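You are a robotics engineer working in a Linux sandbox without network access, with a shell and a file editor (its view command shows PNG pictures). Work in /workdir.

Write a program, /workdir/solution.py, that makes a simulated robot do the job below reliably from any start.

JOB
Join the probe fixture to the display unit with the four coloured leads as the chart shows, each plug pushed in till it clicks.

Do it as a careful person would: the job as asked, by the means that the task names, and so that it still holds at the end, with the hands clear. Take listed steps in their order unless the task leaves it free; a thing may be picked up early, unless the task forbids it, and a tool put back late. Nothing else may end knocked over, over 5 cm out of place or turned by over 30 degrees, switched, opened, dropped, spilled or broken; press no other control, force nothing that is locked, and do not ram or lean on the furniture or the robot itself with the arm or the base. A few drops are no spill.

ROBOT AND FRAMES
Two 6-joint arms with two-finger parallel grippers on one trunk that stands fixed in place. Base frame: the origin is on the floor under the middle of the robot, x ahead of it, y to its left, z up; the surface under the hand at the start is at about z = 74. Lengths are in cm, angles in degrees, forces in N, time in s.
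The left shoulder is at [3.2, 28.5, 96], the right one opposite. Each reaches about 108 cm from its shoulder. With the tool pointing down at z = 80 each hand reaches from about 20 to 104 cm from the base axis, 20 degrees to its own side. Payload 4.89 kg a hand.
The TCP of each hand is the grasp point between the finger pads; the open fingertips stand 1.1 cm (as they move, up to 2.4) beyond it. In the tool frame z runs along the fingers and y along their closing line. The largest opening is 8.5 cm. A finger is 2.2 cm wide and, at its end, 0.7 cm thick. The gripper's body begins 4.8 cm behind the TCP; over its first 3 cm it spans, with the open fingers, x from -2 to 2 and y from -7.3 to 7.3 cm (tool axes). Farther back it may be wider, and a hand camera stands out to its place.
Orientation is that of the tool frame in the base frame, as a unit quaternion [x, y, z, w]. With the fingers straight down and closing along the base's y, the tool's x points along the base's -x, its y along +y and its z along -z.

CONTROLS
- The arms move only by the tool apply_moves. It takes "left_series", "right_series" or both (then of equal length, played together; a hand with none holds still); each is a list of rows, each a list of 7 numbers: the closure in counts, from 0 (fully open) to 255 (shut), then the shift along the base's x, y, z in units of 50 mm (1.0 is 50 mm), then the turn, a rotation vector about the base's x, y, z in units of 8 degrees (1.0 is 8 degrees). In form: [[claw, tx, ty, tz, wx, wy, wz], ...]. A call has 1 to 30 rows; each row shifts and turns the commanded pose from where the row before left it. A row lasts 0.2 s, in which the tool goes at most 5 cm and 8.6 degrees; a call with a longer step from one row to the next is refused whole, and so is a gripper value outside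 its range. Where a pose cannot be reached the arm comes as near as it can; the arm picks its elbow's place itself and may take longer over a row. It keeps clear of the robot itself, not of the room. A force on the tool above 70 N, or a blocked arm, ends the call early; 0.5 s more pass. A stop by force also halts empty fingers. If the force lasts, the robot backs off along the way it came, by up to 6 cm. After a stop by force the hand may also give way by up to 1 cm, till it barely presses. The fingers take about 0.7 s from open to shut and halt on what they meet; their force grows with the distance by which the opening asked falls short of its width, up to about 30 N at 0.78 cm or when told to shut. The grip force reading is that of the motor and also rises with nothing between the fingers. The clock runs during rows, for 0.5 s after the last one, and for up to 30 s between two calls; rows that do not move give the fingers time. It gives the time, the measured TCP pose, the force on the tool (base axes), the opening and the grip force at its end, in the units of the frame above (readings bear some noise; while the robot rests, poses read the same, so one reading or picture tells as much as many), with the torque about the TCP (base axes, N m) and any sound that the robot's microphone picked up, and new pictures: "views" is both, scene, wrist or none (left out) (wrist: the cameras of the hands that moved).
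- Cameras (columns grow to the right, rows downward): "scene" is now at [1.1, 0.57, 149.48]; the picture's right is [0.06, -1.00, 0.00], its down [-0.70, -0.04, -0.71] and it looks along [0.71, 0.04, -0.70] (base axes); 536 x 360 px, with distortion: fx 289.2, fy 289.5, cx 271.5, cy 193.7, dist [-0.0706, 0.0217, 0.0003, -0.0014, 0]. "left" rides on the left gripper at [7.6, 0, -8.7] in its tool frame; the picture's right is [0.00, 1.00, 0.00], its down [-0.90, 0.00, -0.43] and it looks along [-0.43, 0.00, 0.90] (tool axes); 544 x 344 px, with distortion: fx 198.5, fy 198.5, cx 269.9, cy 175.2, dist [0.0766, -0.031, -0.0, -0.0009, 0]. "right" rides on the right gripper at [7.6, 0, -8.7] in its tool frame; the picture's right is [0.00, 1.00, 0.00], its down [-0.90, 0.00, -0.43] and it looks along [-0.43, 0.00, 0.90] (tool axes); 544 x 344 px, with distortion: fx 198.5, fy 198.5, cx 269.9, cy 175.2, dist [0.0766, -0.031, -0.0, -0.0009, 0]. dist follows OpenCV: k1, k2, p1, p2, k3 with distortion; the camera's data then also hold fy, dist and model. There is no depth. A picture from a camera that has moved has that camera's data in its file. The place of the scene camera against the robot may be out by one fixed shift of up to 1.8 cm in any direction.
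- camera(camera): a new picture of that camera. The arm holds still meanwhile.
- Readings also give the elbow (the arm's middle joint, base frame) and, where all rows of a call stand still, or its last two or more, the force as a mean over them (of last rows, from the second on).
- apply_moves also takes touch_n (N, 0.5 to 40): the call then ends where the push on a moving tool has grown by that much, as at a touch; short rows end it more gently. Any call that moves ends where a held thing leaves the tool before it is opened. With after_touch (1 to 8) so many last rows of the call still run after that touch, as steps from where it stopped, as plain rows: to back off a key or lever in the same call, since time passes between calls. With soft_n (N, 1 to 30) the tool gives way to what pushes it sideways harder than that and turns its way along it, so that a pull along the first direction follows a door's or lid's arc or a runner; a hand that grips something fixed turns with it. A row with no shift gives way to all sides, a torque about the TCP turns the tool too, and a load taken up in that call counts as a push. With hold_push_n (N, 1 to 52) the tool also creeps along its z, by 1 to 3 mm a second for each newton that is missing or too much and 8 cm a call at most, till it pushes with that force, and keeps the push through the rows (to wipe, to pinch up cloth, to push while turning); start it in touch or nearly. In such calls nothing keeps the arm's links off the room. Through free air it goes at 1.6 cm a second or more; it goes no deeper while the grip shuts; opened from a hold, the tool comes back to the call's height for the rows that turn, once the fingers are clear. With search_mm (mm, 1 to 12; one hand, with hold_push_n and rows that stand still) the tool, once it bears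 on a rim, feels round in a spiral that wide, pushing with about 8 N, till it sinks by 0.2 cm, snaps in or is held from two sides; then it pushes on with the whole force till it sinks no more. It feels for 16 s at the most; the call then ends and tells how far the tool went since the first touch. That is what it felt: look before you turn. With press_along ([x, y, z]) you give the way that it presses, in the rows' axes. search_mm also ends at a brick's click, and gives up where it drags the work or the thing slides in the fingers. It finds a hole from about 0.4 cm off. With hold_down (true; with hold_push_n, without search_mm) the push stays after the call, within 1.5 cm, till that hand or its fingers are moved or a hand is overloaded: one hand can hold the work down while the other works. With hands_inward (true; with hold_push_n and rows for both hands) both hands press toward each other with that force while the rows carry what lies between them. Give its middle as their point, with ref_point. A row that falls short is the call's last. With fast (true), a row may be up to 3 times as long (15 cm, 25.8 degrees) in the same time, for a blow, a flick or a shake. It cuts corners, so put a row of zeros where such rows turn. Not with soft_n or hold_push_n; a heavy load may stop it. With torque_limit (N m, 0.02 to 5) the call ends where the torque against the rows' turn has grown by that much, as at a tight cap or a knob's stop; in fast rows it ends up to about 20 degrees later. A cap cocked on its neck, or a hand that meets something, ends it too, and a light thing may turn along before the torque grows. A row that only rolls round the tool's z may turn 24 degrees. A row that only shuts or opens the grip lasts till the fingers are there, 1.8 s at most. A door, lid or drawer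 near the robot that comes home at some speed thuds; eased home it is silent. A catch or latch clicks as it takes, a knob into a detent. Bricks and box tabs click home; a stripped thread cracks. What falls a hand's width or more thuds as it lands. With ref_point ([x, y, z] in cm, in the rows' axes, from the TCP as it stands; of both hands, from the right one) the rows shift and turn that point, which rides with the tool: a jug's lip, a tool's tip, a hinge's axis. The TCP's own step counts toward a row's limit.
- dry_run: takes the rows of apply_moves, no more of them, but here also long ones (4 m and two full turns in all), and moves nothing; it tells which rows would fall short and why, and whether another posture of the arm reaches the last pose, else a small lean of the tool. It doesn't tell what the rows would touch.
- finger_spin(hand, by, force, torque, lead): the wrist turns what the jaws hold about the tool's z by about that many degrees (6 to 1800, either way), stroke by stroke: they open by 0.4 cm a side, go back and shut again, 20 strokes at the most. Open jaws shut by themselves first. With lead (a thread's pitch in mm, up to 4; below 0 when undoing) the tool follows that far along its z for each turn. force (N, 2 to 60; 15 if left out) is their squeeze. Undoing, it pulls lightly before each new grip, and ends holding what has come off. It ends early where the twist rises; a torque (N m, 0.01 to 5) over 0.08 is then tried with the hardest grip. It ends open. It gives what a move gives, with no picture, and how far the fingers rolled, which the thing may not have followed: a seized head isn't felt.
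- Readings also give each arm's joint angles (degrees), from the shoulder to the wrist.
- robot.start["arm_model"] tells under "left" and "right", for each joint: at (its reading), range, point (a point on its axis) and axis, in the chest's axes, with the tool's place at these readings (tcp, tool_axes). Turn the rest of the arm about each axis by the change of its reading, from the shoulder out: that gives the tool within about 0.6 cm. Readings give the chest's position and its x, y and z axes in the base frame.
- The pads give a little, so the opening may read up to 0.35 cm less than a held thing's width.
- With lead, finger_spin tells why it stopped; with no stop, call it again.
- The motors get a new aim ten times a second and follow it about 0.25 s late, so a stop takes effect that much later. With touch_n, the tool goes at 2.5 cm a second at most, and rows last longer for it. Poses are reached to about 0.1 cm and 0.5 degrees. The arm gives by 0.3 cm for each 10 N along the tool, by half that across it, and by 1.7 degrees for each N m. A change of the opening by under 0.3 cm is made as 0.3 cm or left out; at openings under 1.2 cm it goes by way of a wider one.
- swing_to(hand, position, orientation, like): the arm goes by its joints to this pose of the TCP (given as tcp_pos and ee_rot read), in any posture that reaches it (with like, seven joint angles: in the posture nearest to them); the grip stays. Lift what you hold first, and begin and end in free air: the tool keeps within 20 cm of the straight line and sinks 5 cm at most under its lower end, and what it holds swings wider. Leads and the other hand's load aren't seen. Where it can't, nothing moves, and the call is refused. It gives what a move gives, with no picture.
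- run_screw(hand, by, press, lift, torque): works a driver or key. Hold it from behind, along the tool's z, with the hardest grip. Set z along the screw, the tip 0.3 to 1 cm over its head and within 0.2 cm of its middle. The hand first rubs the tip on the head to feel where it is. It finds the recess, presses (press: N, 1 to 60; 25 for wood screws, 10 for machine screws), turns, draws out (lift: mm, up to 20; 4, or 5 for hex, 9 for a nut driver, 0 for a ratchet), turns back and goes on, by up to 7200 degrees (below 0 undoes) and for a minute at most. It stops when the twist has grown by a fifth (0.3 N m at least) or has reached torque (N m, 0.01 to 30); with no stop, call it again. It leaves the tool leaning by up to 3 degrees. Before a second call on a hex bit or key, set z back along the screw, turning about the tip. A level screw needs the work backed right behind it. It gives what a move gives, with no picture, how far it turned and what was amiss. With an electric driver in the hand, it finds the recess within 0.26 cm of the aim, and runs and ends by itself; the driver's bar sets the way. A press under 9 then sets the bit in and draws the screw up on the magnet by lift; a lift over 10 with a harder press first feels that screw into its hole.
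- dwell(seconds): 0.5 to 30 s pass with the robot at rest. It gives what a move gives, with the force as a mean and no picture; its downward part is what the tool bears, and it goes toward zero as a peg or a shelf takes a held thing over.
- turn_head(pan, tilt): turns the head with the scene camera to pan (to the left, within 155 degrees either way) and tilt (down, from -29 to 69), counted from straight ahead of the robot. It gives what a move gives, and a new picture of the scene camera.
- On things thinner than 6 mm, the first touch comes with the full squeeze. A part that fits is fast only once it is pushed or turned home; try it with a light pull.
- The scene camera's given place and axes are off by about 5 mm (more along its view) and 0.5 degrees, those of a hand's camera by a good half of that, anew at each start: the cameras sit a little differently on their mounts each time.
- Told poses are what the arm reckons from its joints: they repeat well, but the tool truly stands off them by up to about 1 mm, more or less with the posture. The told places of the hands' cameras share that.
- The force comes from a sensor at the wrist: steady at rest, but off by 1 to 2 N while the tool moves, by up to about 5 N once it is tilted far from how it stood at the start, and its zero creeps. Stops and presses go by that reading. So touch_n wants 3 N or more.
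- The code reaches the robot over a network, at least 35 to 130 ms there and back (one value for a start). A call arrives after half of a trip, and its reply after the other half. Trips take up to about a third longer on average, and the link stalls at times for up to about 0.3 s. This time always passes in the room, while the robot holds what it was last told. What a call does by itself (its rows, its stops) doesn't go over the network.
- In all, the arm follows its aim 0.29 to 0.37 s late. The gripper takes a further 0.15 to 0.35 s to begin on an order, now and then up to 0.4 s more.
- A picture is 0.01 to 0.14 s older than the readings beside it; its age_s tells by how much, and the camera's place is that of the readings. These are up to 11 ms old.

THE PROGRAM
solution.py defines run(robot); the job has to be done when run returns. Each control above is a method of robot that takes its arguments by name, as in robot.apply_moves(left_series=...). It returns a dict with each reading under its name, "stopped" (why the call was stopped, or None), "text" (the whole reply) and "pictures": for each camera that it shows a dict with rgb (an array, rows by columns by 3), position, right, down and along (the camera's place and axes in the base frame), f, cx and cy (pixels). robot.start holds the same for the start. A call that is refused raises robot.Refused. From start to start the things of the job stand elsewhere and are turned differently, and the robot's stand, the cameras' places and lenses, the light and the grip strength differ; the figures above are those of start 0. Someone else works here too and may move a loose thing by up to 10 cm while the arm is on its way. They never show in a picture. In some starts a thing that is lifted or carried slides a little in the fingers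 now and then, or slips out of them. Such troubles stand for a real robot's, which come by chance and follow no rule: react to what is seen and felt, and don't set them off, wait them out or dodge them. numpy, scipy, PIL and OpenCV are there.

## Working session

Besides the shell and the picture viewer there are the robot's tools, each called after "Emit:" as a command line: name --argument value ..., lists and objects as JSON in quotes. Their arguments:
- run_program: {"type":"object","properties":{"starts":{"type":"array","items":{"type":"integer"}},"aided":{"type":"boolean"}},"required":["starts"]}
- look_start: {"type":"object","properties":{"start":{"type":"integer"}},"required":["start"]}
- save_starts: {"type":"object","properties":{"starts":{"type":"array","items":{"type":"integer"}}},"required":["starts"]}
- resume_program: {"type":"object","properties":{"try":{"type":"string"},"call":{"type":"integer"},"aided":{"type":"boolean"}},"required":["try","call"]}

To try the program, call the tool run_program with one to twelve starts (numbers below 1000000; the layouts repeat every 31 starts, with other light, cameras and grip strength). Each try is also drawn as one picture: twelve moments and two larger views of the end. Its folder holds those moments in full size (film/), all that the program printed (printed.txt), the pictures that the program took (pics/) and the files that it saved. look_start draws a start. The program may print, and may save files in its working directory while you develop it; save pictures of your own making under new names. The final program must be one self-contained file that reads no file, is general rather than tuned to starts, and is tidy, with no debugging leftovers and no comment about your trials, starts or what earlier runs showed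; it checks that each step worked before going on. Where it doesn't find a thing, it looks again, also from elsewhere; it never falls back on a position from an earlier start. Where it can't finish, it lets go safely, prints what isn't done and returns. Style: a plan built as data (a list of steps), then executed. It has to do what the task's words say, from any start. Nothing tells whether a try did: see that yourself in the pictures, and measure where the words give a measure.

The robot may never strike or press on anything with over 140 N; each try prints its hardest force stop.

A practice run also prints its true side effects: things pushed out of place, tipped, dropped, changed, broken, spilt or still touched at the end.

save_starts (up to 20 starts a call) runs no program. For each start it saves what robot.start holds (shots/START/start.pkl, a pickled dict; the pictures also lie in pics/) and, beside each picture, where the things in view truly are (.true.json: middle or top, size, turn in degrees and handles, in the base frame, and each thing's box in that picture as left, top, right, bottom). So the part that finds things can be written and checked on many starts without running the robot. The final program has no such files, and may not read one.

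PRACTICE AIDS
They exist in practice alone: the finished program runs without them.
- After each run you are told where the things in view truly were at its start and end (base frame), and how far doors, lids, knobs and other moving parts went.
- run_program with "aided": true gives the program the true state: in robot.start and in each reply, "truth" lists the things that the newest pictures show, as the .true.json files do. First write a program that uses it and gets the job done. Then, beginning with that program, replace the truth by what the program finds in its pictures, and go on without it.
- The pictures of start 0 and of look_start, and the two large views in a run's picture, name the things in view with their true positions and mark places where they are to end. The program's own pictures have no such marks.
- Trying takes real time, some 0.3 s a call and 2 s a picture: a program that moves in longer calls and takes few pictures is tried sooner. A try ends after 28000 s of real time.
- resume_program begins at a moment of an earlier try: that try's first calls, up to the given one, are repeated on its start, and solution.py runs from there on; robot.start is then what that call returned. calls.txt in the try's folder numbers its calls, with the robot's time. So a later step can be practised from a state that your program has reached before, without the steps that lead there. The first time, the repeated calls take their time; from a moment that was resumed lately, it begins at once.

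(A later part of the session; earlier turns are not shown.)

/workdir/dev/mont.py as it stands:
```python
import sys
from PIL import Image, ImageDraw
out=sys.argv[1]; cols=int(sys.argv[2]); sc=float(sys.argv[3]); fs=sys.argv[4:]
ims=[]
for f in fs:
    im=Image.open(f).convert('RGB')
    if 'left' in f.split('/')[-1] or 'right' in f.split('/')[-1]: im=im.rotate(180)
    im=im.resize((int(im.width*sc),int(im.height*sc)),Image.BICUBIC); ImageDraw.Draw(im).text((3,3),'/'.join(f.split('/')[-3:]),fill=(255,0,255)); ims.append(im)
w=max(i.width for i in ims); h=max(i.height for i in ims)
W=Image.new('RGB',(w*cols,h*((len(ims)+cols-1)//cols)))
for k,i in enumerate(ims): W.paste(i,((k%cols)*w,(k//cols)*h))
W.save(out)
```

Emit:
run_program --starts '[21,22,23,24,25,26,27,28,29,30]'

```text
start 21: the program ran to its end; ended at 428 s after 270 calls; force stops 0; side effects: none; picture: runs/021_start21/film.png
truly, at the start (base frame, cm): red lead middle [77.3, -5.6, 74.3]; red plug middle [80.2, 23.8, 74.7], turned -5.0 degrees; red plug middle [74.4, -35.0, 74.7], turned -3.0 degrees; yellow lead middle [66.6, 15.8, 74.3]; yellow plug middle [69.5, 45.0, 74.7], turned -5.0 degrees; yellow plug middle [65.1, -13.1, 74.7], turned -170.0 degrees; blue lead middle [77.3, 5.0, 74.4]; blue plug middle [77.9, 34.4, 74.7], turned 179.0 degrees; blue plug middle [83.7, -23.1, 74.7], turned 27.0 degrees; green lead middle [65.0, -4.7, 74.4]; green plug middle [69.4, 24.1, 74.7], turned -24.0 degrees; green plug middle [61.4, -34.0, 74.7], turned 173.0 degrees
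truly, at the end (base frame, cm): red lead middle [72.7, 5.9, 75.6]; red plug middle [84.8, 23.9, 78.0], turned -77.0 degrees; red plug middle [85.6, -5.3, 78.0], turned -114.0 degrees; yellow lead middle [70.6, 6.8, 75.9]; yellow plug middle [84.6, 19.3, 78.0], turned 87.0 degrees; yellow plug middle [85.6, -0.7, 78.0], turned 93.0 degrees; blue lead middle [72.2, 3.3, 75.7]; blue plug middle [84.5, 14.7, 78.0], turned 87.0 degrees; blue plug middle [85.7, -14.5, 78.0], turned 92.0 degrees; green lead middle [70.6, 3.3, 75.8]; green plug middle [84.3, 10.1, 78.0], turned -91.0 degrees; green plug middle [85.7, -9.9, 78.0], turned -91.0 degrees; display unit middle [93.6, -7.5, 83.2], turned -89.0 degrees
All four leads are plugged in as the chart shows.

start 22: the program ran to its end; ended at 438 s after 252 calls; force stops 0; side effects: none; picture: runs/021_start22/film.png
truly, at the start (base frame, cm): red lead middle [64.6, 6.8, 74.3]; red plug middle [64.9, 36.4, 74.7], turned 0.0 degrees; red plug middle [64.3, -22.7, 74.7], turned 0.0 degrees; yellow lead middle [73.6, 26.5, 74.4]; yellow plug middle [67.4, 55.4, 74.7], turned 12.0 degrees; yellow plug middle [79.6, -2.5, 74.7], turned -174.0 degrees; blue lead middle [79.8, 11.9, 74.5]; blue plug middle [75.2, 39.2, 74.7], turned -149.0 degrees; blue plug middle [75.4, -16.3, 74.7], turned -5.0 degrees; green lead middle [76.0, 18.5, 74.3]; green plug middle [80.8, 46.7, 74.7], turned -175.0 degrees; green plug middle [69.0, -9.5, 74.7], turned -11.0 degrees
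truly, at the end (base frame, cm): red lead middle [71.8, 17.7, 75.7]; red plug middle [87.1, 30.0, 77.9], turned 18.0 degrees; red plug middle [85.6, 4.8, 78.0], turned -119.0 degrees; yellow lead middle [72.4, 13.5, 75.6]; yellow plug middle [87.6, 25.4, 78.0], turned -83.0 degrees; yellow plug middle [85.6, 9.4, 78.0], turned -92.0 degrees; blue lead middle [72.6, 8.8, 75.8]; blue plug middle [88.0, 20.8, 78.0], turned 95.0 degrees; blue plug middle [85.7, -4.4, 78.0], turned 92.0 degrees; green lead middle [73.5, 8.3, 75.8]; green plug middle [88.5, 16.3, 78.0], turned -85.0 degrees; green plug middle [85.7, 0.2, 78.0], turned -91.0 degrees; display unit middle [93.6, 2.5, 83.2], turned -90.0 degrees; wiring chart middle [95.5, -31.6, 87.3], turned -98.0 degrees
All four leads are plugged in as the chart shows.

start 23: the program ran to its end; ended at 450 s after 269 calls; force stops 0; side effects: none; picture: runs/021_start23/film.png
truly, at the start (base frame, cm): red lead middle [68.8, 24.1, 74.4]; red plug middle [72.4, 53.3, 74.7], turned 169.0 degrees; red plug middle [64.0, -4.9, 74.7], turned -11.0 degrees; yellow lead middle [55.8, 4.3, 74.3]; yellow plug middle [59.3, 33.6, 74.8], turned -26.0 degrees; yellow plug middle [53.0, -25.0, 74.7], turned -6.0 degrees; blue lead middle [66.9, 6.6, 74.4]; blue plug middle [66.1, 35.9, 74.7], turned -180.0 degrees; blue plug middle [66.3, -22.8, 74.7], turned -1.0 degrees; green lead middle [59.4, 13.8, 74.3]; green plug middle [56.9, 43.3, 74.7], turned 6.0 degrees; green plug middle [62.1, -15.6, 74.7], turned 7.0 degrees
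truly, at the end (base frame, cm): red lead middle [63.4, 17.9, 75.7]; red plug middle [78.1, 33.5, 78.0], turned 83.0 degrees; red plug middle [75.7, 4.7, 78.0], turned 92.0 degrees; yellow lead middle [61.9, 19.2, 75.6]; yellow plug middle [77.7, 28.9, 78.0], turned -94.0 degrees; yellow plug middle [75.7, 9.3, 78.0], turned -92.0 degrees; blue lead middle [63.3, 11.8, 75.4]; blue plug middle [77.3, 24.4, 78.0], turned -94.0 degrees; blue plug middle [75.8, -4.4, 78.0], turned -92.0 degrees; green lead middle [61.4, 10.2, 75.8]; green plug middle [76.9, 19.8, 78.0], turned -94.0 degrees; green plug middle [75.8, 0.2, 78.0], turned -90.0 degrees; display unit middle [83.7, 2.5, 83.2], turned -90.0 degrees
All four leads are plugged in as the chart shows.

start 24: the program ran to its end; ended at 423 s after 253 calls; force stops 0; side effects: none; picture: runs/021_start24/film.png
truly, at the start (base frame, cm): red lead middle [68.2, -2.7, 74.3]; red plug middle [67.5, 26.5, 74.7], turned -1.0 degrees; red plug middle [66.7, -31.7, 74.7], turned -14.0 degrees; yellow lead middle [56.9, 19.3, 74.3]; yellow plug middle [59.5, 48.8, 74.7], turned -5.0 degrees; yellow plug middle [54.4, -10.1, 74.7], turned -5.0 degrees; blue lead middle [78.0, 7.8, 74.3]; blue plug middle [83.5, 36.8, 74.7], turned 170.0 degrees; blue plug middle [73.2, -21.4, 74.7], turned -10.0 degrees; green lead middle [72.4, 7.1, 74.4]; green plug middle [76.5, 36.2, 74.7], turned -12.0 degrees; green plug middle [64.0, -20.9, 74.7], turned 156.0 degrees
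truly, at the end (base frame, cm): red lead middle [70.7, 10.1, 75.6]; red plug middle [86.6, 26.3, 78.0], turned 6.0 degrees; red plug middle [80.6, -0.3, 78.0], turned 108.0 degrees; yellow lead middle [68.8, 14.7, 75.6]; yellow plug middle [86.5, 21.7, 78.0], turned 51.0 degrees; yellow plug middle [80.6, 4.3, 78.0], turned 94.0 degrees; blue lead middle [69.9, 4.1, 75.5]; blue plug middle [86.3, 17.1, 78.0], turned 86.0 degrees; blue plug middle [80.7, -9.5, 78.0], turned 93.0 degrees; green lead middle [68.8, 3.6, 75.7]; green plug middle [86.2, 12.5, 78.0], turned -90.0 degrees; green plug middle [80.6, -4.9, 78.0], turned -91.0 degrees; display unit middle [88.6, -2.5, 83.2], turned -90.0 degrees
All four leads are plugged in as the chart shows.

start 25: the program ran to its end; ended at 446 s after 283 calls; force stops 0; side effects: none; picture: runs/021_start25/film.png
truly, at the start (base frame, cm): red lead middle [68.7, 5.2, 74.3]; red plug middle [72.7, 34.5, 74.7], turned -7.0 degrees; red plug middle [64.8, -24.1, 74.7], turned -7.0 degrees; yellow lead middle [61.1, 6.1, 74.3]; yellow plug middle [63.6, 35.5, 74.7], turned -4.0 degrees; yellow plug middle [58.7, -23.4, 74.7], turned -5.0 degrees; blue lead middle [81.0, 22.6, 74.3]; blue plug middle [82.5, 52.1, 74.7], turned 178.0 degrees; blue plug middle [80.1, -7.0, 74.7], turned -2.0 degrees; green lead middle [76.2, 12.8, 74.3]; green plug middle [74.4, 42.3, 74.7], turned -177.0 degrees; green plug middle [78.0, -16.7, 74.7], turned 4.0 degrees
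truly, at the end (base frame, cm): red lead middle [75.7, 19.4, 75.6]; red plug middle [93.1, 33.0, 78.0], turned -91.0 degrees; red plug middle [85.7, 4.9, 78.0], turned -92.0 degrees; yellow lead middle [74.6, 19.7, 75.8]; yellow plug middle [92.9, 28.4, 78.0], turned -67.0 degrees; yellow plug middle [85.7, 9.4, 77.9], turned 96.0 degrees; blue lead middle [75.4, 10.6, 75.6]; blue plug middle [92.7, 23.8, 78.0], turned 86.0 degrees; blue plug middle [85.6, -4.3, 78.0], turned 91.0 degrees; green lead middle [74.6, 12.7, 75.8]; green plug middle [92.5, 19.2, 78.0], turned 85.0 degrees; green plug middle [85.7, 0.3, 78.0], turned 90.0 degrees; display unit middle [93.6, 2.5, 83.2], turned -90.0 degrees
All four leads are plugged in as the chart shows.

start 26: the program ran to its end; ended at 913 s after 687 calls; force stops 0; side effects: gs green lead a on the floor; gs green lead b on the floor; picture: runs/021_start26/film.png
truly, at the start (base frame, cm): red lead middle [63.8, -5.0, 74.3]; red plug middle [63.8, 24.6, 74.7], turned -3.0 degrees; red plug middle [64.4, -34.5, 74.7], turned 1.0 degrees; yellow lead middle [65.8, 12.0, 74.4]; yellow plug middle [68.7, 40.9, 74.7], turned 2.0 degrees; yellow plug middle [59.0, -16.3, 74.7], turned 173.0 degrees; blue lead middle [73.7, 6.4, 74.3]; blue plug middle [74.0, 35.9, 74.7], turned 180.0 degrees; blue plug middle [74.0, -23.2, 74.7], turned 0.0 degrees; green lead middle [59.1, 2.9, 74.3]; green plug middle [61.4, 32.4, 74.7], turned 175.0 degrees; green plug middle [56.8, -26.5, 74.7], turned -4.0 degrees
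truly, at the end (base frame, cm): red lead middle [66.9, 4.2, 75.7]; red plug middle [80.8, 20.8, 78.0], turned -3.0 degrees; red plug middle [80.6, -5.3, 78.0], turned 159.0 degrees; yellow lead middle [66.7, 4.2, 75.9]; yellow plug middle [81.6, 16.3, 78.0], turned 99.0 degrees; yellow plug middle [80.6, -0.7, 78.0], turned 91.0 degrees; blue lead middle [67.6, -0.7, 75.6]; blue plug middle [82.3, 11.7, 78.0], turned 99.0 degrees; blue plug middle [80.6, -14.5, 77.9], turned 94.0 degrees; green lead middle [48.1, 26.7, 0.5]; green plug middle [31.9, 2.7, 0.7], turned -40.0 degrees; display unit middle [88.6, -7.5, 83.2], turned -90.0 degrees
join green: a green plug was not found
join green: a green plug was not found
join green: a green plug was not found
join green: a green plug was not found
join green: a green plug was not found
join green: a green plug was not found
join green: a green plug was not found
join green: a green plug was not found
join green: a green plug was not found
join green: a green plug was not found
join green: a green plug was not found
join green: a green plug was not found
join green: a green plug was not found
join green: a green plug was not found
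Not plugged in: green plug of the fixture, green plug of the display

start 27: the program ran to its end; ended at 1204 s after 949 calls; force stops 0; side effects: none; picture: runs/021_start27/film.png
truly, at the start (base frame, cm): red lead middle [60.5, -18.6, 74.3]; red plug middle [56.5, 10.7, 74.7], turned 8.0 degrees; red plug middle [64.5, -47.9, 74.7], turned 8.0 degrees; yellow lead middle [46.6, -8.3, 74.3]; yellow plug middle [47.1, 21.2, 74.7], turned 0.0 degrees; yellow plug middle [46.3, -37.8, 74.7], turned -1.0 degrees; blue lead middle [62.4, -1.1, 74.4]; blue plug middle [61.9, 28.4, 74.7], turned -178.0 degrees; blue plug middle [63.7, -30.6, 74.7], turned 3.0 degrees; green lead middle [61.2, -3.9, 74.3]; green plug middle [54.8, 24.9, 74.7], turned -168.0 degrees; green plug middle [67.7, -32.7, 74.7], turned 13.0 degrees; display unit middle [78.5, -17.5, 83.2], turned -90.0 degrees; probe fixture middle [83.9, 8.4, 81.3], turned -86.0 degrees
truly, at the end (base frame, cm): red lead middle [59.0, -0.2, 75.8]; red plug middle [72.1, 14.6, 78.0], turned -85.0 degrees; red plug middle [70.6, -15.3, 78.0], turned 93.0 degrees; yellow lead middle [57.7, -3.4, 75.7]; yellow plug middle [72.3, 10.0, 78.0], turned -83.0 degrees; yellow plug middle [70.5, -10.7, 78.0], turned -91.0 degrees; blue lead middle [58.5, -7.9, 75.6]; blue plug middle [72.6, 5.4, 78.0], turned -85.0 degrees; blue plug middle [70.6, -24.5, 78.0], turned 92.0 degrees; green lead middle [56.9, -10.2, 75.7]; green plug middle [72.9, 0.8, 78.0], turned 91.0 degrees; green plug middle [70.6, -19.9, 78.0], turned 93.0 degrees; display unit middle [78.5, -17.5, 83.2], turned -90.0 degrees
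join blue: the blue plug was not caught
join blue: the blue plug was not caught
join blue: the blue plug was not caught
join green: the green plug was not caught
join green: the green plug was not caught
join green: the green plug was not caught
join blue: the blue plug was not caught
join blue: the blue plug was not caught
join blue: the blue plug was not caught
join green: the green plug was not caught
join green: the green plug was not caught
join green: the green plug was not caught
All four leads are plugged in as the chart shows.

start 28: the program ran to its end; ended at 662 s after 431 calls; force stops 0; side effects: none; picture: runs/021_start28/film.png
truly, at the start (base frame, cm): red lead middle [66.9, 8.7, 74.3]; red plug middle [71.1, 37.9, 74.7], turned -8.0 degrees; red plug middle [62.6, -20.5, 74.7], turned -8.0 degrees; yellow lead middle [57.5, 3.7, 74.4]; yellow plug middle [62.7, 32.7, 74.7], turned 169.0 degrees; yellow plug middle [50.8, -24.8, 74.7], turned -16.0 degrees; blue lead middle [69.0, -13.2, 74.3]; blue plug middle [74.0, 16.0, 74.7], turned 171.0 degrees; blue plug middle [64.6, -42.4, 74.7], turned -9.0 degrees; green lead middle [53.6, -4.5, 74.3]; green plug middle [55.4, 24.9, 74.7], turned 175.0 degrees; green plug middle [53.9, -33.8, 74.7], turned -8.0 degrees
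truly, at the end (base frame, cm): red lead middle [64.4, -0.5, 75.7]; red plug middle [80.3, 15.5, 78.0], turned -72.0 degrees; red plug middle [75.7, -10.4, 78.0], turned -90.0 degrees; yellow lead middle [64.6, -1.5, 76.2]; yellow plug middle [81.6, 11.1, 78.0], turned 106.0 degrees; yellow plug middle [75.6, -5.8, 78.0], turned 91.0 degrees; blue lead middle [66.7, -8.3, 75.8]; blue plug middle [82.9, 6.7, 78.0], turned 104.0 degrees; blue plug middle [75.8, -19.6, 78.0], turned 92.0 degrees; green lead middle [65.1, -5.5, 75.8]; green plug middle [84.2, 2.2, 78.0], turned -72.0 degrees; green plug middle [75.8, -15.0, 78.0], turned -124.0 degrees; wiring chart middle [82.7, -44.9, 87.3], turned -91.0 degrees; display unit middle [83.7, -12.5, 83.2], turned -89.0 degrees
join red: the red plug was not caught
All four leads are plugged in as the chart shows.

start 29: the program ran to its end; ended at 418 s after 252 calls; force stops 0; side effects: none; picture: runs/021_start29/film.png
truly, at the start (base frame, cm): red lead middle [56.3, -4.1, 74.3]; red plug middle [57.8, 25.4, 74.7], turned -3.0 degrees; red plug middle [54.8, -33.6, 74.7], turned -2.0 degrees; yellow lead middle [47.5, 12.2, 74.3]; yellow plug middle [47.3, 41.8, 74.7], turned 0.0 degrees; yellow plug middle [45.5, -17.2, 74.7], turned 169.0 degrees; blue lead middle [64.7, 12.9, 74.3]; blue plug middle [67.3, 42.3, 74.7], turned 176.0 degrees; blue plug middle [62.9, -16.6, 74.7], turned -4.0 degrees; green lead middle [50.6, -6.6, 74.3]; green plug middle [53.7, 22.7, 74.7], turned 174.0 degrees; green plug middle [47.4, -36.0, 74.7], turned -6.0 degrees; display unit middle [78.5, -7.5, 83.2], turned -90.0 degrees
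truly, at the end (base frame, cm): red lead middle [57.0, 1.4, 75.7]; red plug middle [69.0, 20.3, 78.0], turned -9.0 degrees; red plug middle [70.6, -5.3, 78.0], turned -109.0 degrees; yellow lead middle [57.0, 2.7, 75.8]; yellow plug middle [71.5, 16.4, 78.0], turned -55.0 degrees; yellow plug middle [70.6, -0.7, 78.0], turned -92.0 degrees; blue lead middle [58.3, -2.0, 75.7]; blue plug middle [74.0, 12.6, 78.0], turned 121.0 degrees; blue plug middle [70.7, -14.5, 78.0], turned 92.0 degrees; green lead middle [58.8, -1.3, 75.8]; green plug middle [76.5, 8.7, 78.0], turned -55.0 degrees; green plug middle [70.6, -9.9, 78.0], turned -91.0 degrees; display unit middle [78.6, -7.5, 83.2], turned -90.0 degrees
All four leads are plugged in as the chart shows.

start 30: the program ran to its end; ended at 420 s after 253 calls; force stops 0; side effects: none; picture: runs/021_start30/film.png
truly, at the start (base frame, cm): red lead middle [71.3, -4.2, 74.3]; red plug middle [65.5, 24.7, 74.7], turned 12.0 degrees; red plug middle [77.2, -33.2, 74.7], turned 12.0 degrees; yellow lead middle [56.8, 13.0, 74.3]; yellow plug middle [56.3, 42.6, 74.7], turned 1.0 degrees; yellow plug middle [57.5, -16.5, 74.7], turned 1.0 degrees; blue lead middle [75.7, 3.2, 74.3]; blue plug middle [70.7, 32.3, 74.7], turned -170.0 degrees; blue plug middle [81.4, -25.8, 74.7], turned 10.0 degrees; green lead middle [59.9, 5.0, 74.3]; green plug middle [61.0, 34.5, 74.7], turned 178.0 degrees; green plug middle [58.9, -24.5, 74.7], turned -2.0 degrees
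truly, at the end (base frame, cm): red lead middle [66.2, 4.0, 75.7]; red plug middle [78.9, 21.4, 78.0], turned 35.0 degrees; red plug middle [80.6, -5.3, 78.0], turned -168.0 degrees; yellow lead middle [65.6, 4.1, 75.8]; yellow plug middle [79.6, 16.9, 78.0], turned 38.0 degrees; yellow plug middle [80.6, -0.7, 78.0], turned 92.0 degrees; blue lead middle [66.8, -0.4, 75.5]; blue plug middle [80.3, 12.3, 78.0], turned 98.0 degrees; blue plug middle [80.7, -14.5, 78.0], turned 93.0 degrees; green lead middle [65.7, -2.5, 75.9]; green plug middle [81.0, 7.8, 78.0], turned 98.0 degrees; green plug middle [80.7, -9.9, 78.0], turned 93.0 degrees; display unit middle [88.6, -7.5, 83.2], turned -89.0 degrees
All four leads are plugged in as the chart shows.
```

View /workdir/runs/021_start26/film.png

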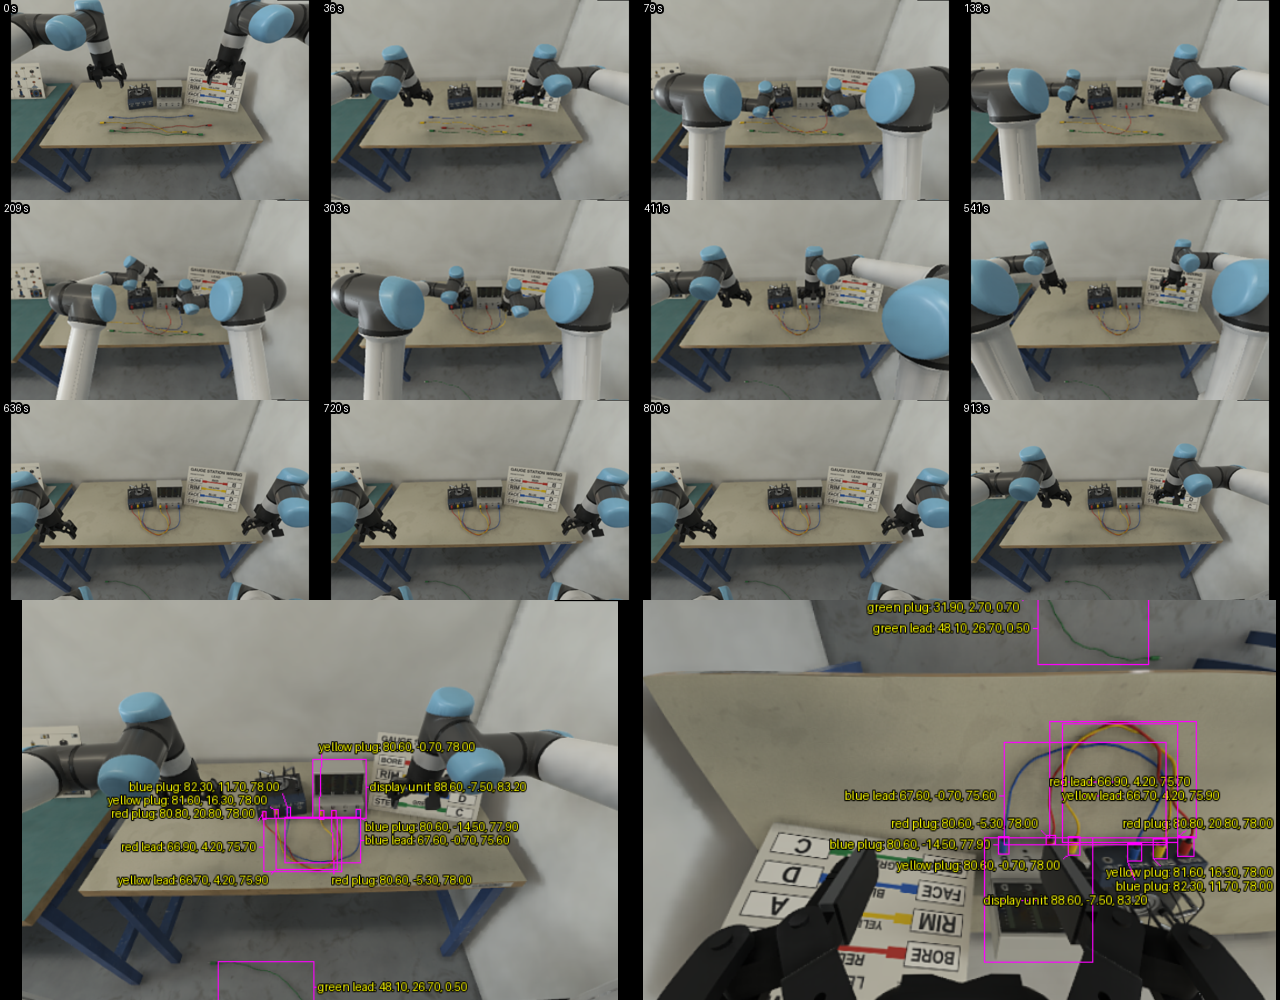

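```bash
cd /workdir; ls runs/021_start26/pics | grep png | head -70 | tr '\n' ' '; echo; sed -n 40,135p runs/021_start26/calls.txt | tr '\n' ';'; cat dev/pic.py
```

```text
000_left.png 000_right.png 000_scene.png 002_scene.png 005_left.png 009_left.png 012_left.png 015_left.png 019_left.png 022_left.png 027_right.png 030_right.png 033_right.png 037_right.png 040_right.png 043_right.png 048_right.png 050_left.png 051_right.png 054_left.png 055_right.png 060_left.png 069_right.png 078_left.png 082_left.png 094_right.png 101_right.png 115_left.png 116_right.png 121_left.png 130_right.png 138_left.png 141_left.png 152_right.png 159_right.png 172_left.png 173_right.png 178_left.png 186_right.png 193_right.png 204_left.png 205_right.png 210_left.png 218_right.png 226_left.png 229_left.png 239_right.png 246_right.png 258_left.png 259_right.png 262_left.png 266_right.png 269_left.png 273_right.png 276_left.png 279_right.png 282_scene.png 284_left.png 287_right.png 290_left.png 291_right.png 293_left.png 294_right.png 297_left.png 302_right.png 305_left.png 308_right.png 311_left.png 314_right.png 317_scene.png 
40 36.0 s apply_moves;41 36.1 s dry_run;42 38.1 s apply_moves;43 38.2 s camera;44 40.3 s apply_moves;45 40.4 s camera;46 40.5 s camera;47 42.2 s apply_moves;48 42.3 s camera;49 42.4 s camera;50 42.7 s dry_run;51 42.8 s dry_run;52 42.9 s dry_run;53 46.3 s apply_moves;54 46.6 s camera;55 46.9 s dry_run;56 48.3 s apply_moves;57 50.9 s apply_moves;58 52.4 s apply_moves;59 52.6 s dry_run;60 55.9 s apply_moves;61 56.0 s camera;62 56.4 s dry_run;63 57.8 s apply_moves;64 60.4 s apply_moves;65 61.7 s apply_moves;66 72.2 s apply_moves;67 73.2 s apply_moves;68 73.4 s camera;69 79.1 s apply_moves;70 80.0 s apply_moves;71 80.2 s camera;72 81.3 s apply_moves;73 82.3 s apply_moves;74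 85.2 s apply_moves;75 88.5 s apply_moves;76 90.3 s apply_moves;77 91.8 s apply_moves;78 94.2 s apply_moves;79 99.6 s apply_moves;80 99.7 s camera;81 104.2 s apply_moves;82 104.3 s dry_run;83 108.7 s apply_moves;84 111.4 s apply_moves;85 112.4 s apply_moves;86 112.5 s camera;87 113.7 s apply_moves;88 114.6 s apply_moves;89 117.4 s apply_moves;90 120.3 s apply_moves;91 122.5 s apply_moves;92 124.3 s apply_moves;93 127.8 s apply_moves;94 128.8 s apply_moves;95 131.5 s apply_moves;96 134.3 s apply_moves;97 134.4 s camera;98 134.6 s camera;99 134.8 s dry_run;100 134.9 s dry_run;101 135.0 s dry_run;102 138.4 s apply_moves;103 138.5 s camera;104 138.8 s dry_run;105 140.2 s apply_moves;106 142.8 s apply_moves;107 144.1 s apply_moves;108 144.2 s dry_run;109 147.6 s apply_moves;110 147.7 s camera;111 148.0 s dry_run;112 149.4 s apply_moves;113 152.0 s apply_moves;114 153.5 s apply_moves;115 165.5 s apply_moves;116 166.5 s apply_moves;117 166.6 s camera;118 171.1 s apply_moves;119 172.0 s apply_moves;120 172.2 s camera;121 173.3 s apply_moves;122 174.3 s apply_moves;123 177.2 s apply_moves;124 180.2 s apply_moves;125 181.9 s apply_moves;126 183.5 s apply_moves;127 186.1 s apply_moves;128 192.4 s apply_moves;129 192.5 s camera;130 198.2 s apply_moves;131 198.3 s dry_run;132 202.7 s apply_moves;133 205.4 s apply_moves;134 206.4 s apply_moves;135 206.5 s camera;import sys,glob,os
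def pic(run,call):
    calls=[l.split() for l in open(f'/workdir/runs/{run}/calls.txt')]
    cams=[int(c[0]) for c in calls if c[-1] in('camera','turn_head')]
    files=sorted((f for f in glob.glob(f'/workdir/runs/{run}/pics/*.png') if not os.path.basename(f).startswith('000')),key=lambda f:int(os.path.basename(f).split('_')[0]))
    return files[cams.index(call)]
if __name__=='__main__': print(*[pic(sys.argv[1],int(c)) for c in sys.argv[2:]])
```

```bash
cd /workdir && d=runs/021_start26/pics; python dev/mont.py v/a.png 3 1.0 $d/050_left.png $d/051_right.png $d/115_left.png $d/116_right.png $d/172_left.png $d/173_right.png $d/178_left.png $d/186_right.png $d/193_right.png $d/204_left.png $d/205_right.png $d/210_left.png $d/218_right.png $d/258_left.png $d/259_right.png; sed -n 136,230p runs/021_start26/calls.txt | tr '\n' ';'
```

```text
136 207.8 s apply_moves;137 208.7 s apply_moves;138 211.4 s apply_moves;139 214.2 s apply_moves;140 216.4 s apply_moves;141 217.9 s apply_moves;142 221.6 s apply_moves;143 222.5 s apply_moves;144 224.9 s apply_moves;145 227.6 s apply_moves;146 227.7 s camera;147 227.8 s camera;148 228.1 s dry_run;149 228.2 s dry_run;150 228.4 s dry_run;151 231.9 s apply_moves;152 232.0 s camera;153 232.4 s dry_run;154 233.8 s apply_moves;155 236.3 s apply_moves;156 237.9 s apply_moves;157 238.0 s dry_run;158 241.8 s apply_moves;159 241.9 s camera;160 242.4 s dry_run;161 243.8 s apply_moves;162 245.3 s apply_moves;163 245.4 s dry_run;164 249.2 s apply_moves;165 249.3 s camera;166 249.4 s dry_run;167 252.6 s apply_moves;168 254.0 s apply_moves;169 256.5 s apply_moves;170 258.1 s apply_moves;171 262.6 s apply_moves;172 263.9 s apply_moves;173 265.5 s apply_moves;174 269.0 s apply_moves;175 269.1 s camera;176 269.2 s camera;177 269.5 s dry_run;178 269.7 s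 dry_run;179 269.8 s dry_run;180 273.2 s apply_moves;181 273.3 s camera;182 273.6 s dry_run;183 275.0 s apply_moves;184 277.6 s apply_moves;185 278.9 s apply_moves;186 279.1 s dry_run;187 282.6 s apply_moves;188 282.7 s camera;189 283.1 s dry_run;190 284.5 s apply_moves;191 287.0 s apply_moves;192 288.6 s apply_moves;193 303.0 s apply_moves;194 303.9 s apply_moves;195 304.0 s camera;196 308.5 s apply_moves;197 309.5 s apply_moves;198 309.6 s camera;199 310.8 s apply_moves;200 311.7 s apply_moves;201 314.7 s apply_moves;202 317.7 s apply_moves;203 319.4 s apply_moves;204 321.0 s apply_moves;205 323.5 s apply_moves;206 328.9 s apply_moves;207 329.1 s camera;208 334.9 s apply_moves;209 335.0 s dry_run;210 339.3 s apply_moves;211 342.1 s apply_moves;212 343.1 s apply_moves;213 343.2 s camera;214 344.4 s apply_moves;215 345.5 s apply_moves;216 348.2 s apply_moves;217 350.9 s apply_moves;218 353.2 s apply_moves;219 354.7 s apply_moves;220 358.3 s apply_moves;221 359.2 s apply_moves;222 362.1 s apply_moves;223 364.9 s apply_moves;224 365.1 s camera;225 365.2 s camera;226 365.5 s dry_run;227 368.1 s apply_moves;228 368.2 s camera;229 368.8 s dry_run;230 371.5 s apply_moves;
```

View /workdir/v/a.png

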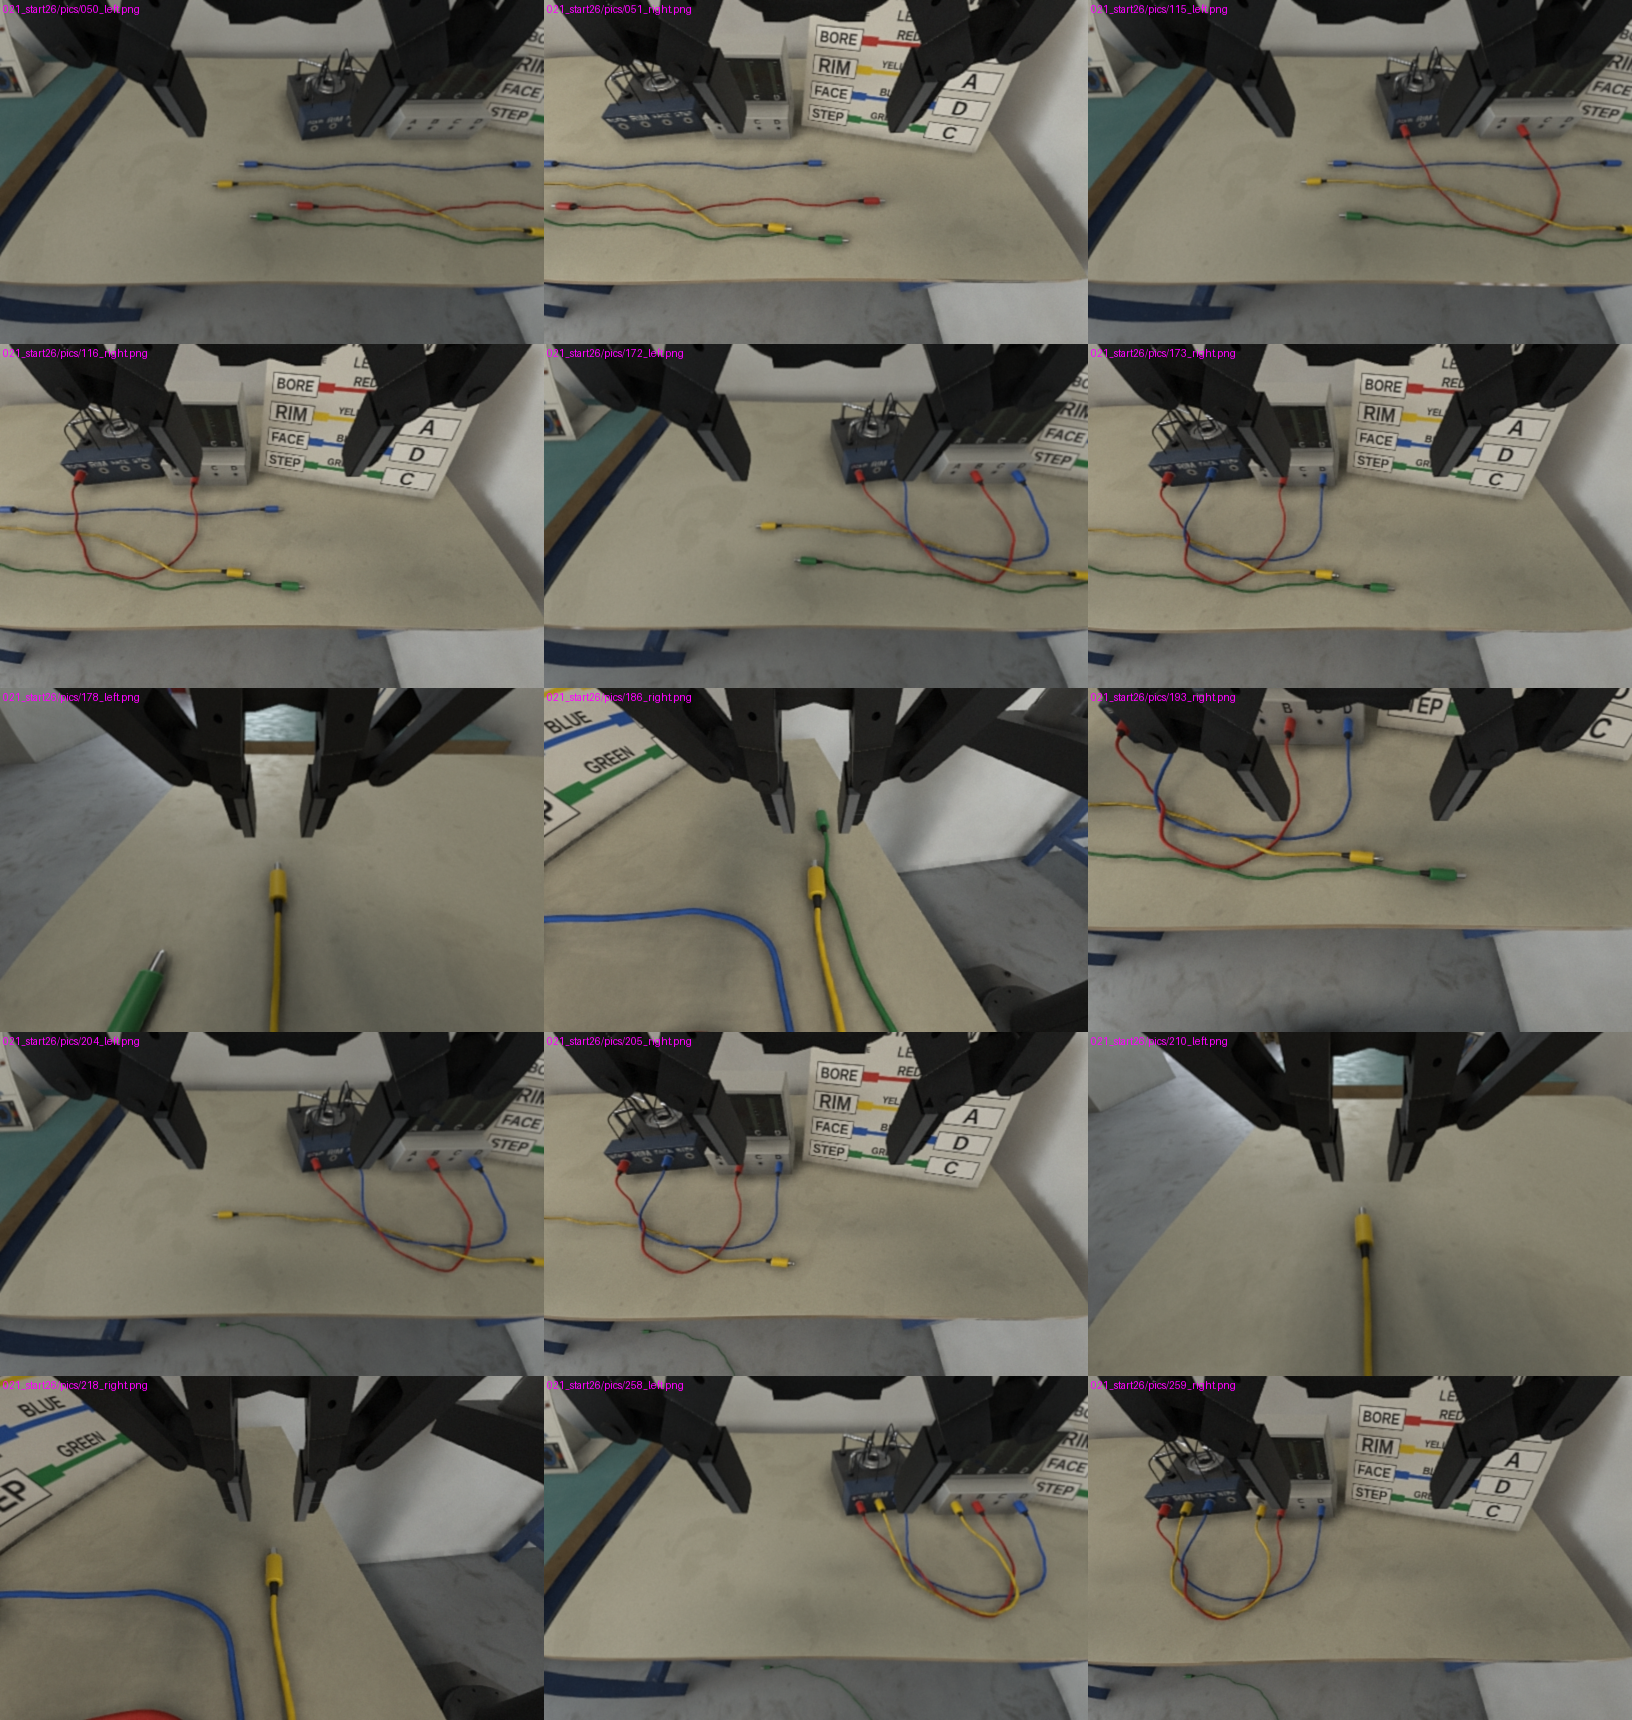

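```bash
cd /workdir && ls runs/021_start27/pics | grep png | tr '\n' ' '; echo;  ls runs/021_start28/pics | grep png | tr '\n' ' '
```

```text
000_left.png 000_right.png 000_scene.png 002_scene.png 005_left.png 009_left.png 012_left.png 015_left.png 019_left.png 022_left.png 027_right.png 030_right.png 033_right.png 037_right.png 040_right.png 043_right.png 048_right.png 051_left.png 052_right.png 054_left.png 055_right.png 061_left.png 065_left.png 078_left.png 079_right.png 085_left.png 094_right.png 1000_right.png 103_left.png 107_left.png 119_right.png 126_right.png 141_left.png 142_right.png 147_left.png 156_scene.png 158_left.png 161_right.png 165_left.png 166_right.png 168_left.png 169_right.png 174_left.png 179_left.png 190_left.png 191_right.png 196_left.png 205_scene.png 207_left.png 210_right.png 214_left.png 215_right.png 217_left.png 218_right.png 223_left.png 234_left.png 235_right.png 240_left.png 244_left.png 256_left.png 257_right.png 262_left.png 266_left.png 277_left.png 278_right.png 283_left.png 292_scene.png 294_left.png 297_right.png 300_left.png 301_right.png 303_left.png 304_right.png 310_left.png 314_left.png 325_left.png 326_right.png 331_left.png 335_left.png 337_left.png 338_right.png 343_left.png 352_scene.png 354_left.png 357_right.png 360_left.png 361_right.png 363_left.png 364_right.png 369_left.png 380_left.png 381_right.png 387_left.png 391_left.png 393_left.png 394_right.png 399_left.png 403_left.png 405_left.png 406_right.png 411_left.png 420_scene.png 422_left.png 425_right.png 428_left.png 429_right.png 431_left.png 432_right.png 437_left.png 448_left.png 449_right.png 454_left.png 458_left.png 469_left.png 470_right.png 475_left.png 479_left.png 481_left.png 482_right.png 487_left.png 496_scene.png 498_left.png 501_right.png 504_left.png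 505_right.png 507_left.png 508_right.png 513_left.png 517_left.png 519_left.png 520_right.png 525_left.png 530_left.png 532_left.png 533_right.png 538_left.png 545_right.png 553_left.png 556_left.png 566_right.png 573_right.png 584_left.png 585_right.png 590_left.png 592_left.png 593_right.png 598_left.png 603_left.png 605_left.png 606_right.png 611_left.png 615_left.png 617_left.png 618_right.png 623_left.png 631_scene.png 633_left.png 636_right.png 639_left.png 640_right.png 642_left.png 643_right.png 648_left.png 650_left.png 651_right.png 656_left.png 660_left.png 662_left.png 663_right.png 668_left.png 672_left.png 674_left.png 675_right.png 681_left.png 689_scene.png 691_left.png 694_right.png 697_left.png 698_right.png 700_left.png 701_right.png 706_left.png 708_left.png 709_right.png 714_left.png 718_left.png 729_left.png 730_right.png 735_left.png 739_left.png 741_left.png 742_right.png 747_left.png 755_scene.png 757_left.png 760_right.png 763_left.png 764_right.png 766_left.png 767_right.png 772_left.png 774_left.png 775_right.png 780_left.png 788_scene.png 790_left.png 793_right.png 796_left.png 797_right.png 799_left.png 800_right.png 805_left.png 809_left.png 811_left.png 812_right.png 817_left.png 825_scene.png 827_left.png 830_right.png 833_left.png 834_right.png 836_left.png 837_right.png 842_left.png 844_left.png 845_right.png 850_left.png 858_scene.png 860_left.png 863_right.png 866_left.png 867_right.png 869_left.png 870_right.png 875_left.png 877_left.png 878_right.png 883_left.png 890_right.png 902_right.png 908_right.png 919_left.png 920_right.png 924_left.png 932_left.png 935_left.png 945_left.png 946_right.png 951_left.png 958_right.png 965_left.png 969_left.png 979_right.png 985_right.png 996_left.png 
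000_left.png 000_right.png 000_scene.png 002_scene.png 005_left.png 009_left.png 012_left.png 015_left.png 019_left.png 022_left.png 027_right.png 030_right.png 033_right.png 037_right.png 040_right.png 043_right.png 048_right.png 050_left.png 051_right.png 054_left.png 055_right.png 060_left.png 069_right.png 078_left.png 082_left.png 095_right.png 102_right.png 117_left.png 118_right.png 123_left.png 132_right.png 141_left.png 144_left.png 155_right.png 162_right.png 176_left.png 177_right.png 180_left.png 185_left.png 193_right.png 199_right.png 210_left.png 211_right.png 217_left.png 224_right.png 231_right.png 241_left.png 242_right.png 248_left.png 255_right.png 266_scene.png 268_left.png 271_right.png 274_left.png 275_right.png 277_left.png 278_right.png 284_left.png 293_right.png 304_left.png 305_right.png 310_left.png 318_right.png 324_right.png 335_left.png 336_right.png 341_left.png 348_right.png 355_right.png 365_left.png 366_right.png 372_left.png 379_right.png 387_left.png 390_left.png 400_right.png 406_right.png 418_left.png 419_right.png 424_left.png 431_right.png 439_left.png 442_left.png 451_right.png 458_right.png 469_left.png 473_right.png 
```

View /workdir/runs/021_start27/film.png

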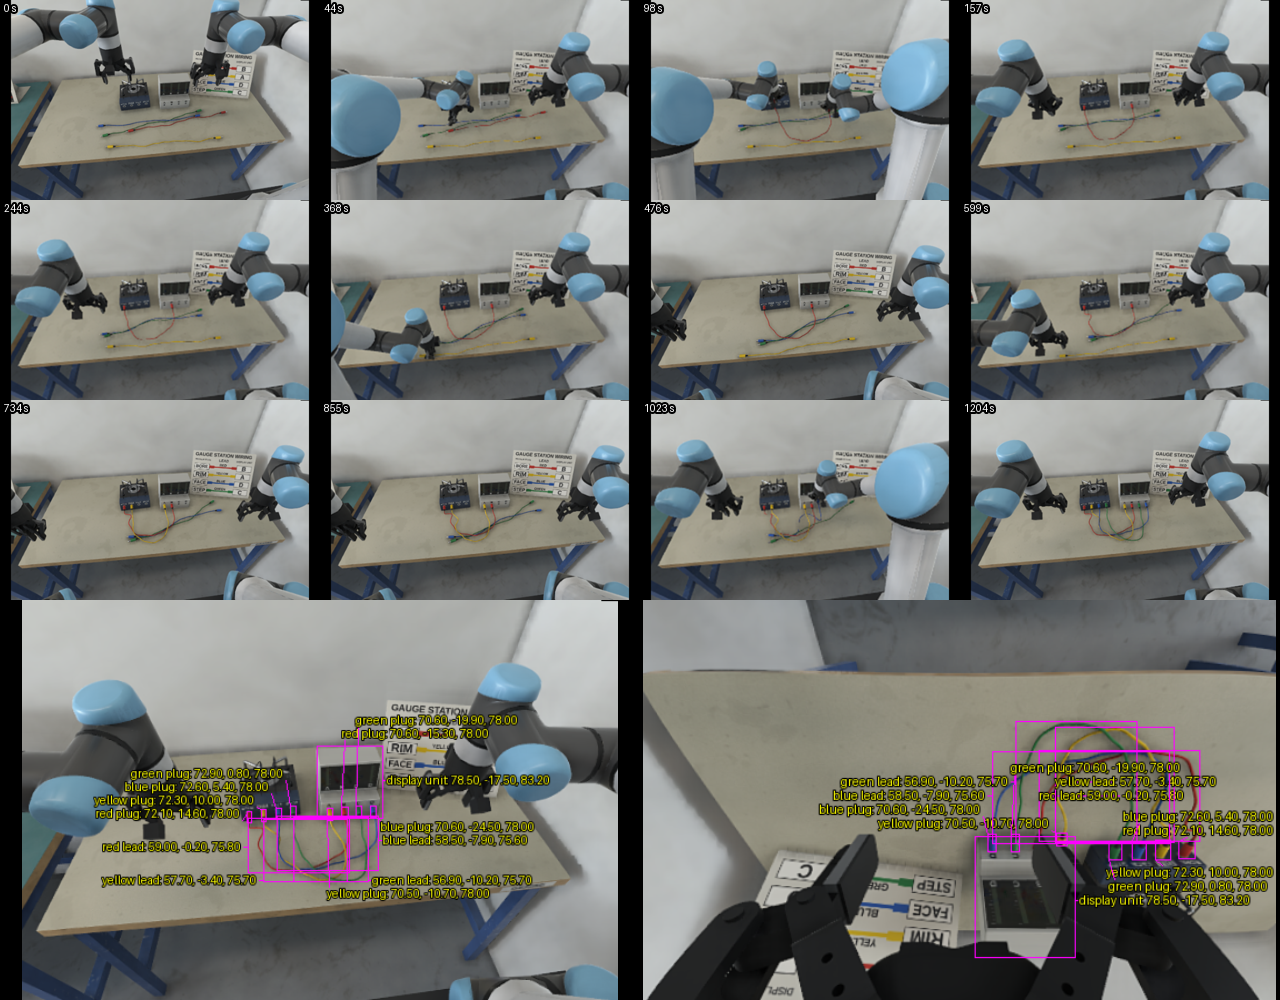

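```bash
cd /workdir && d=runs/021_start27/pics; python dev/mont.py v/a.png 4 0.8 $(for n in 054_left 061_left 065_left 078_left 085_left 141_left 147_left 174_left 179_left 196_left 223_left 240_left 244_left 262_left 266_left 283_left 310_left 314_left 331_left 335_left 343_left 369_left 387_left 391_left; do echo $d/$n.png; done)
```

```text
(no output)
```

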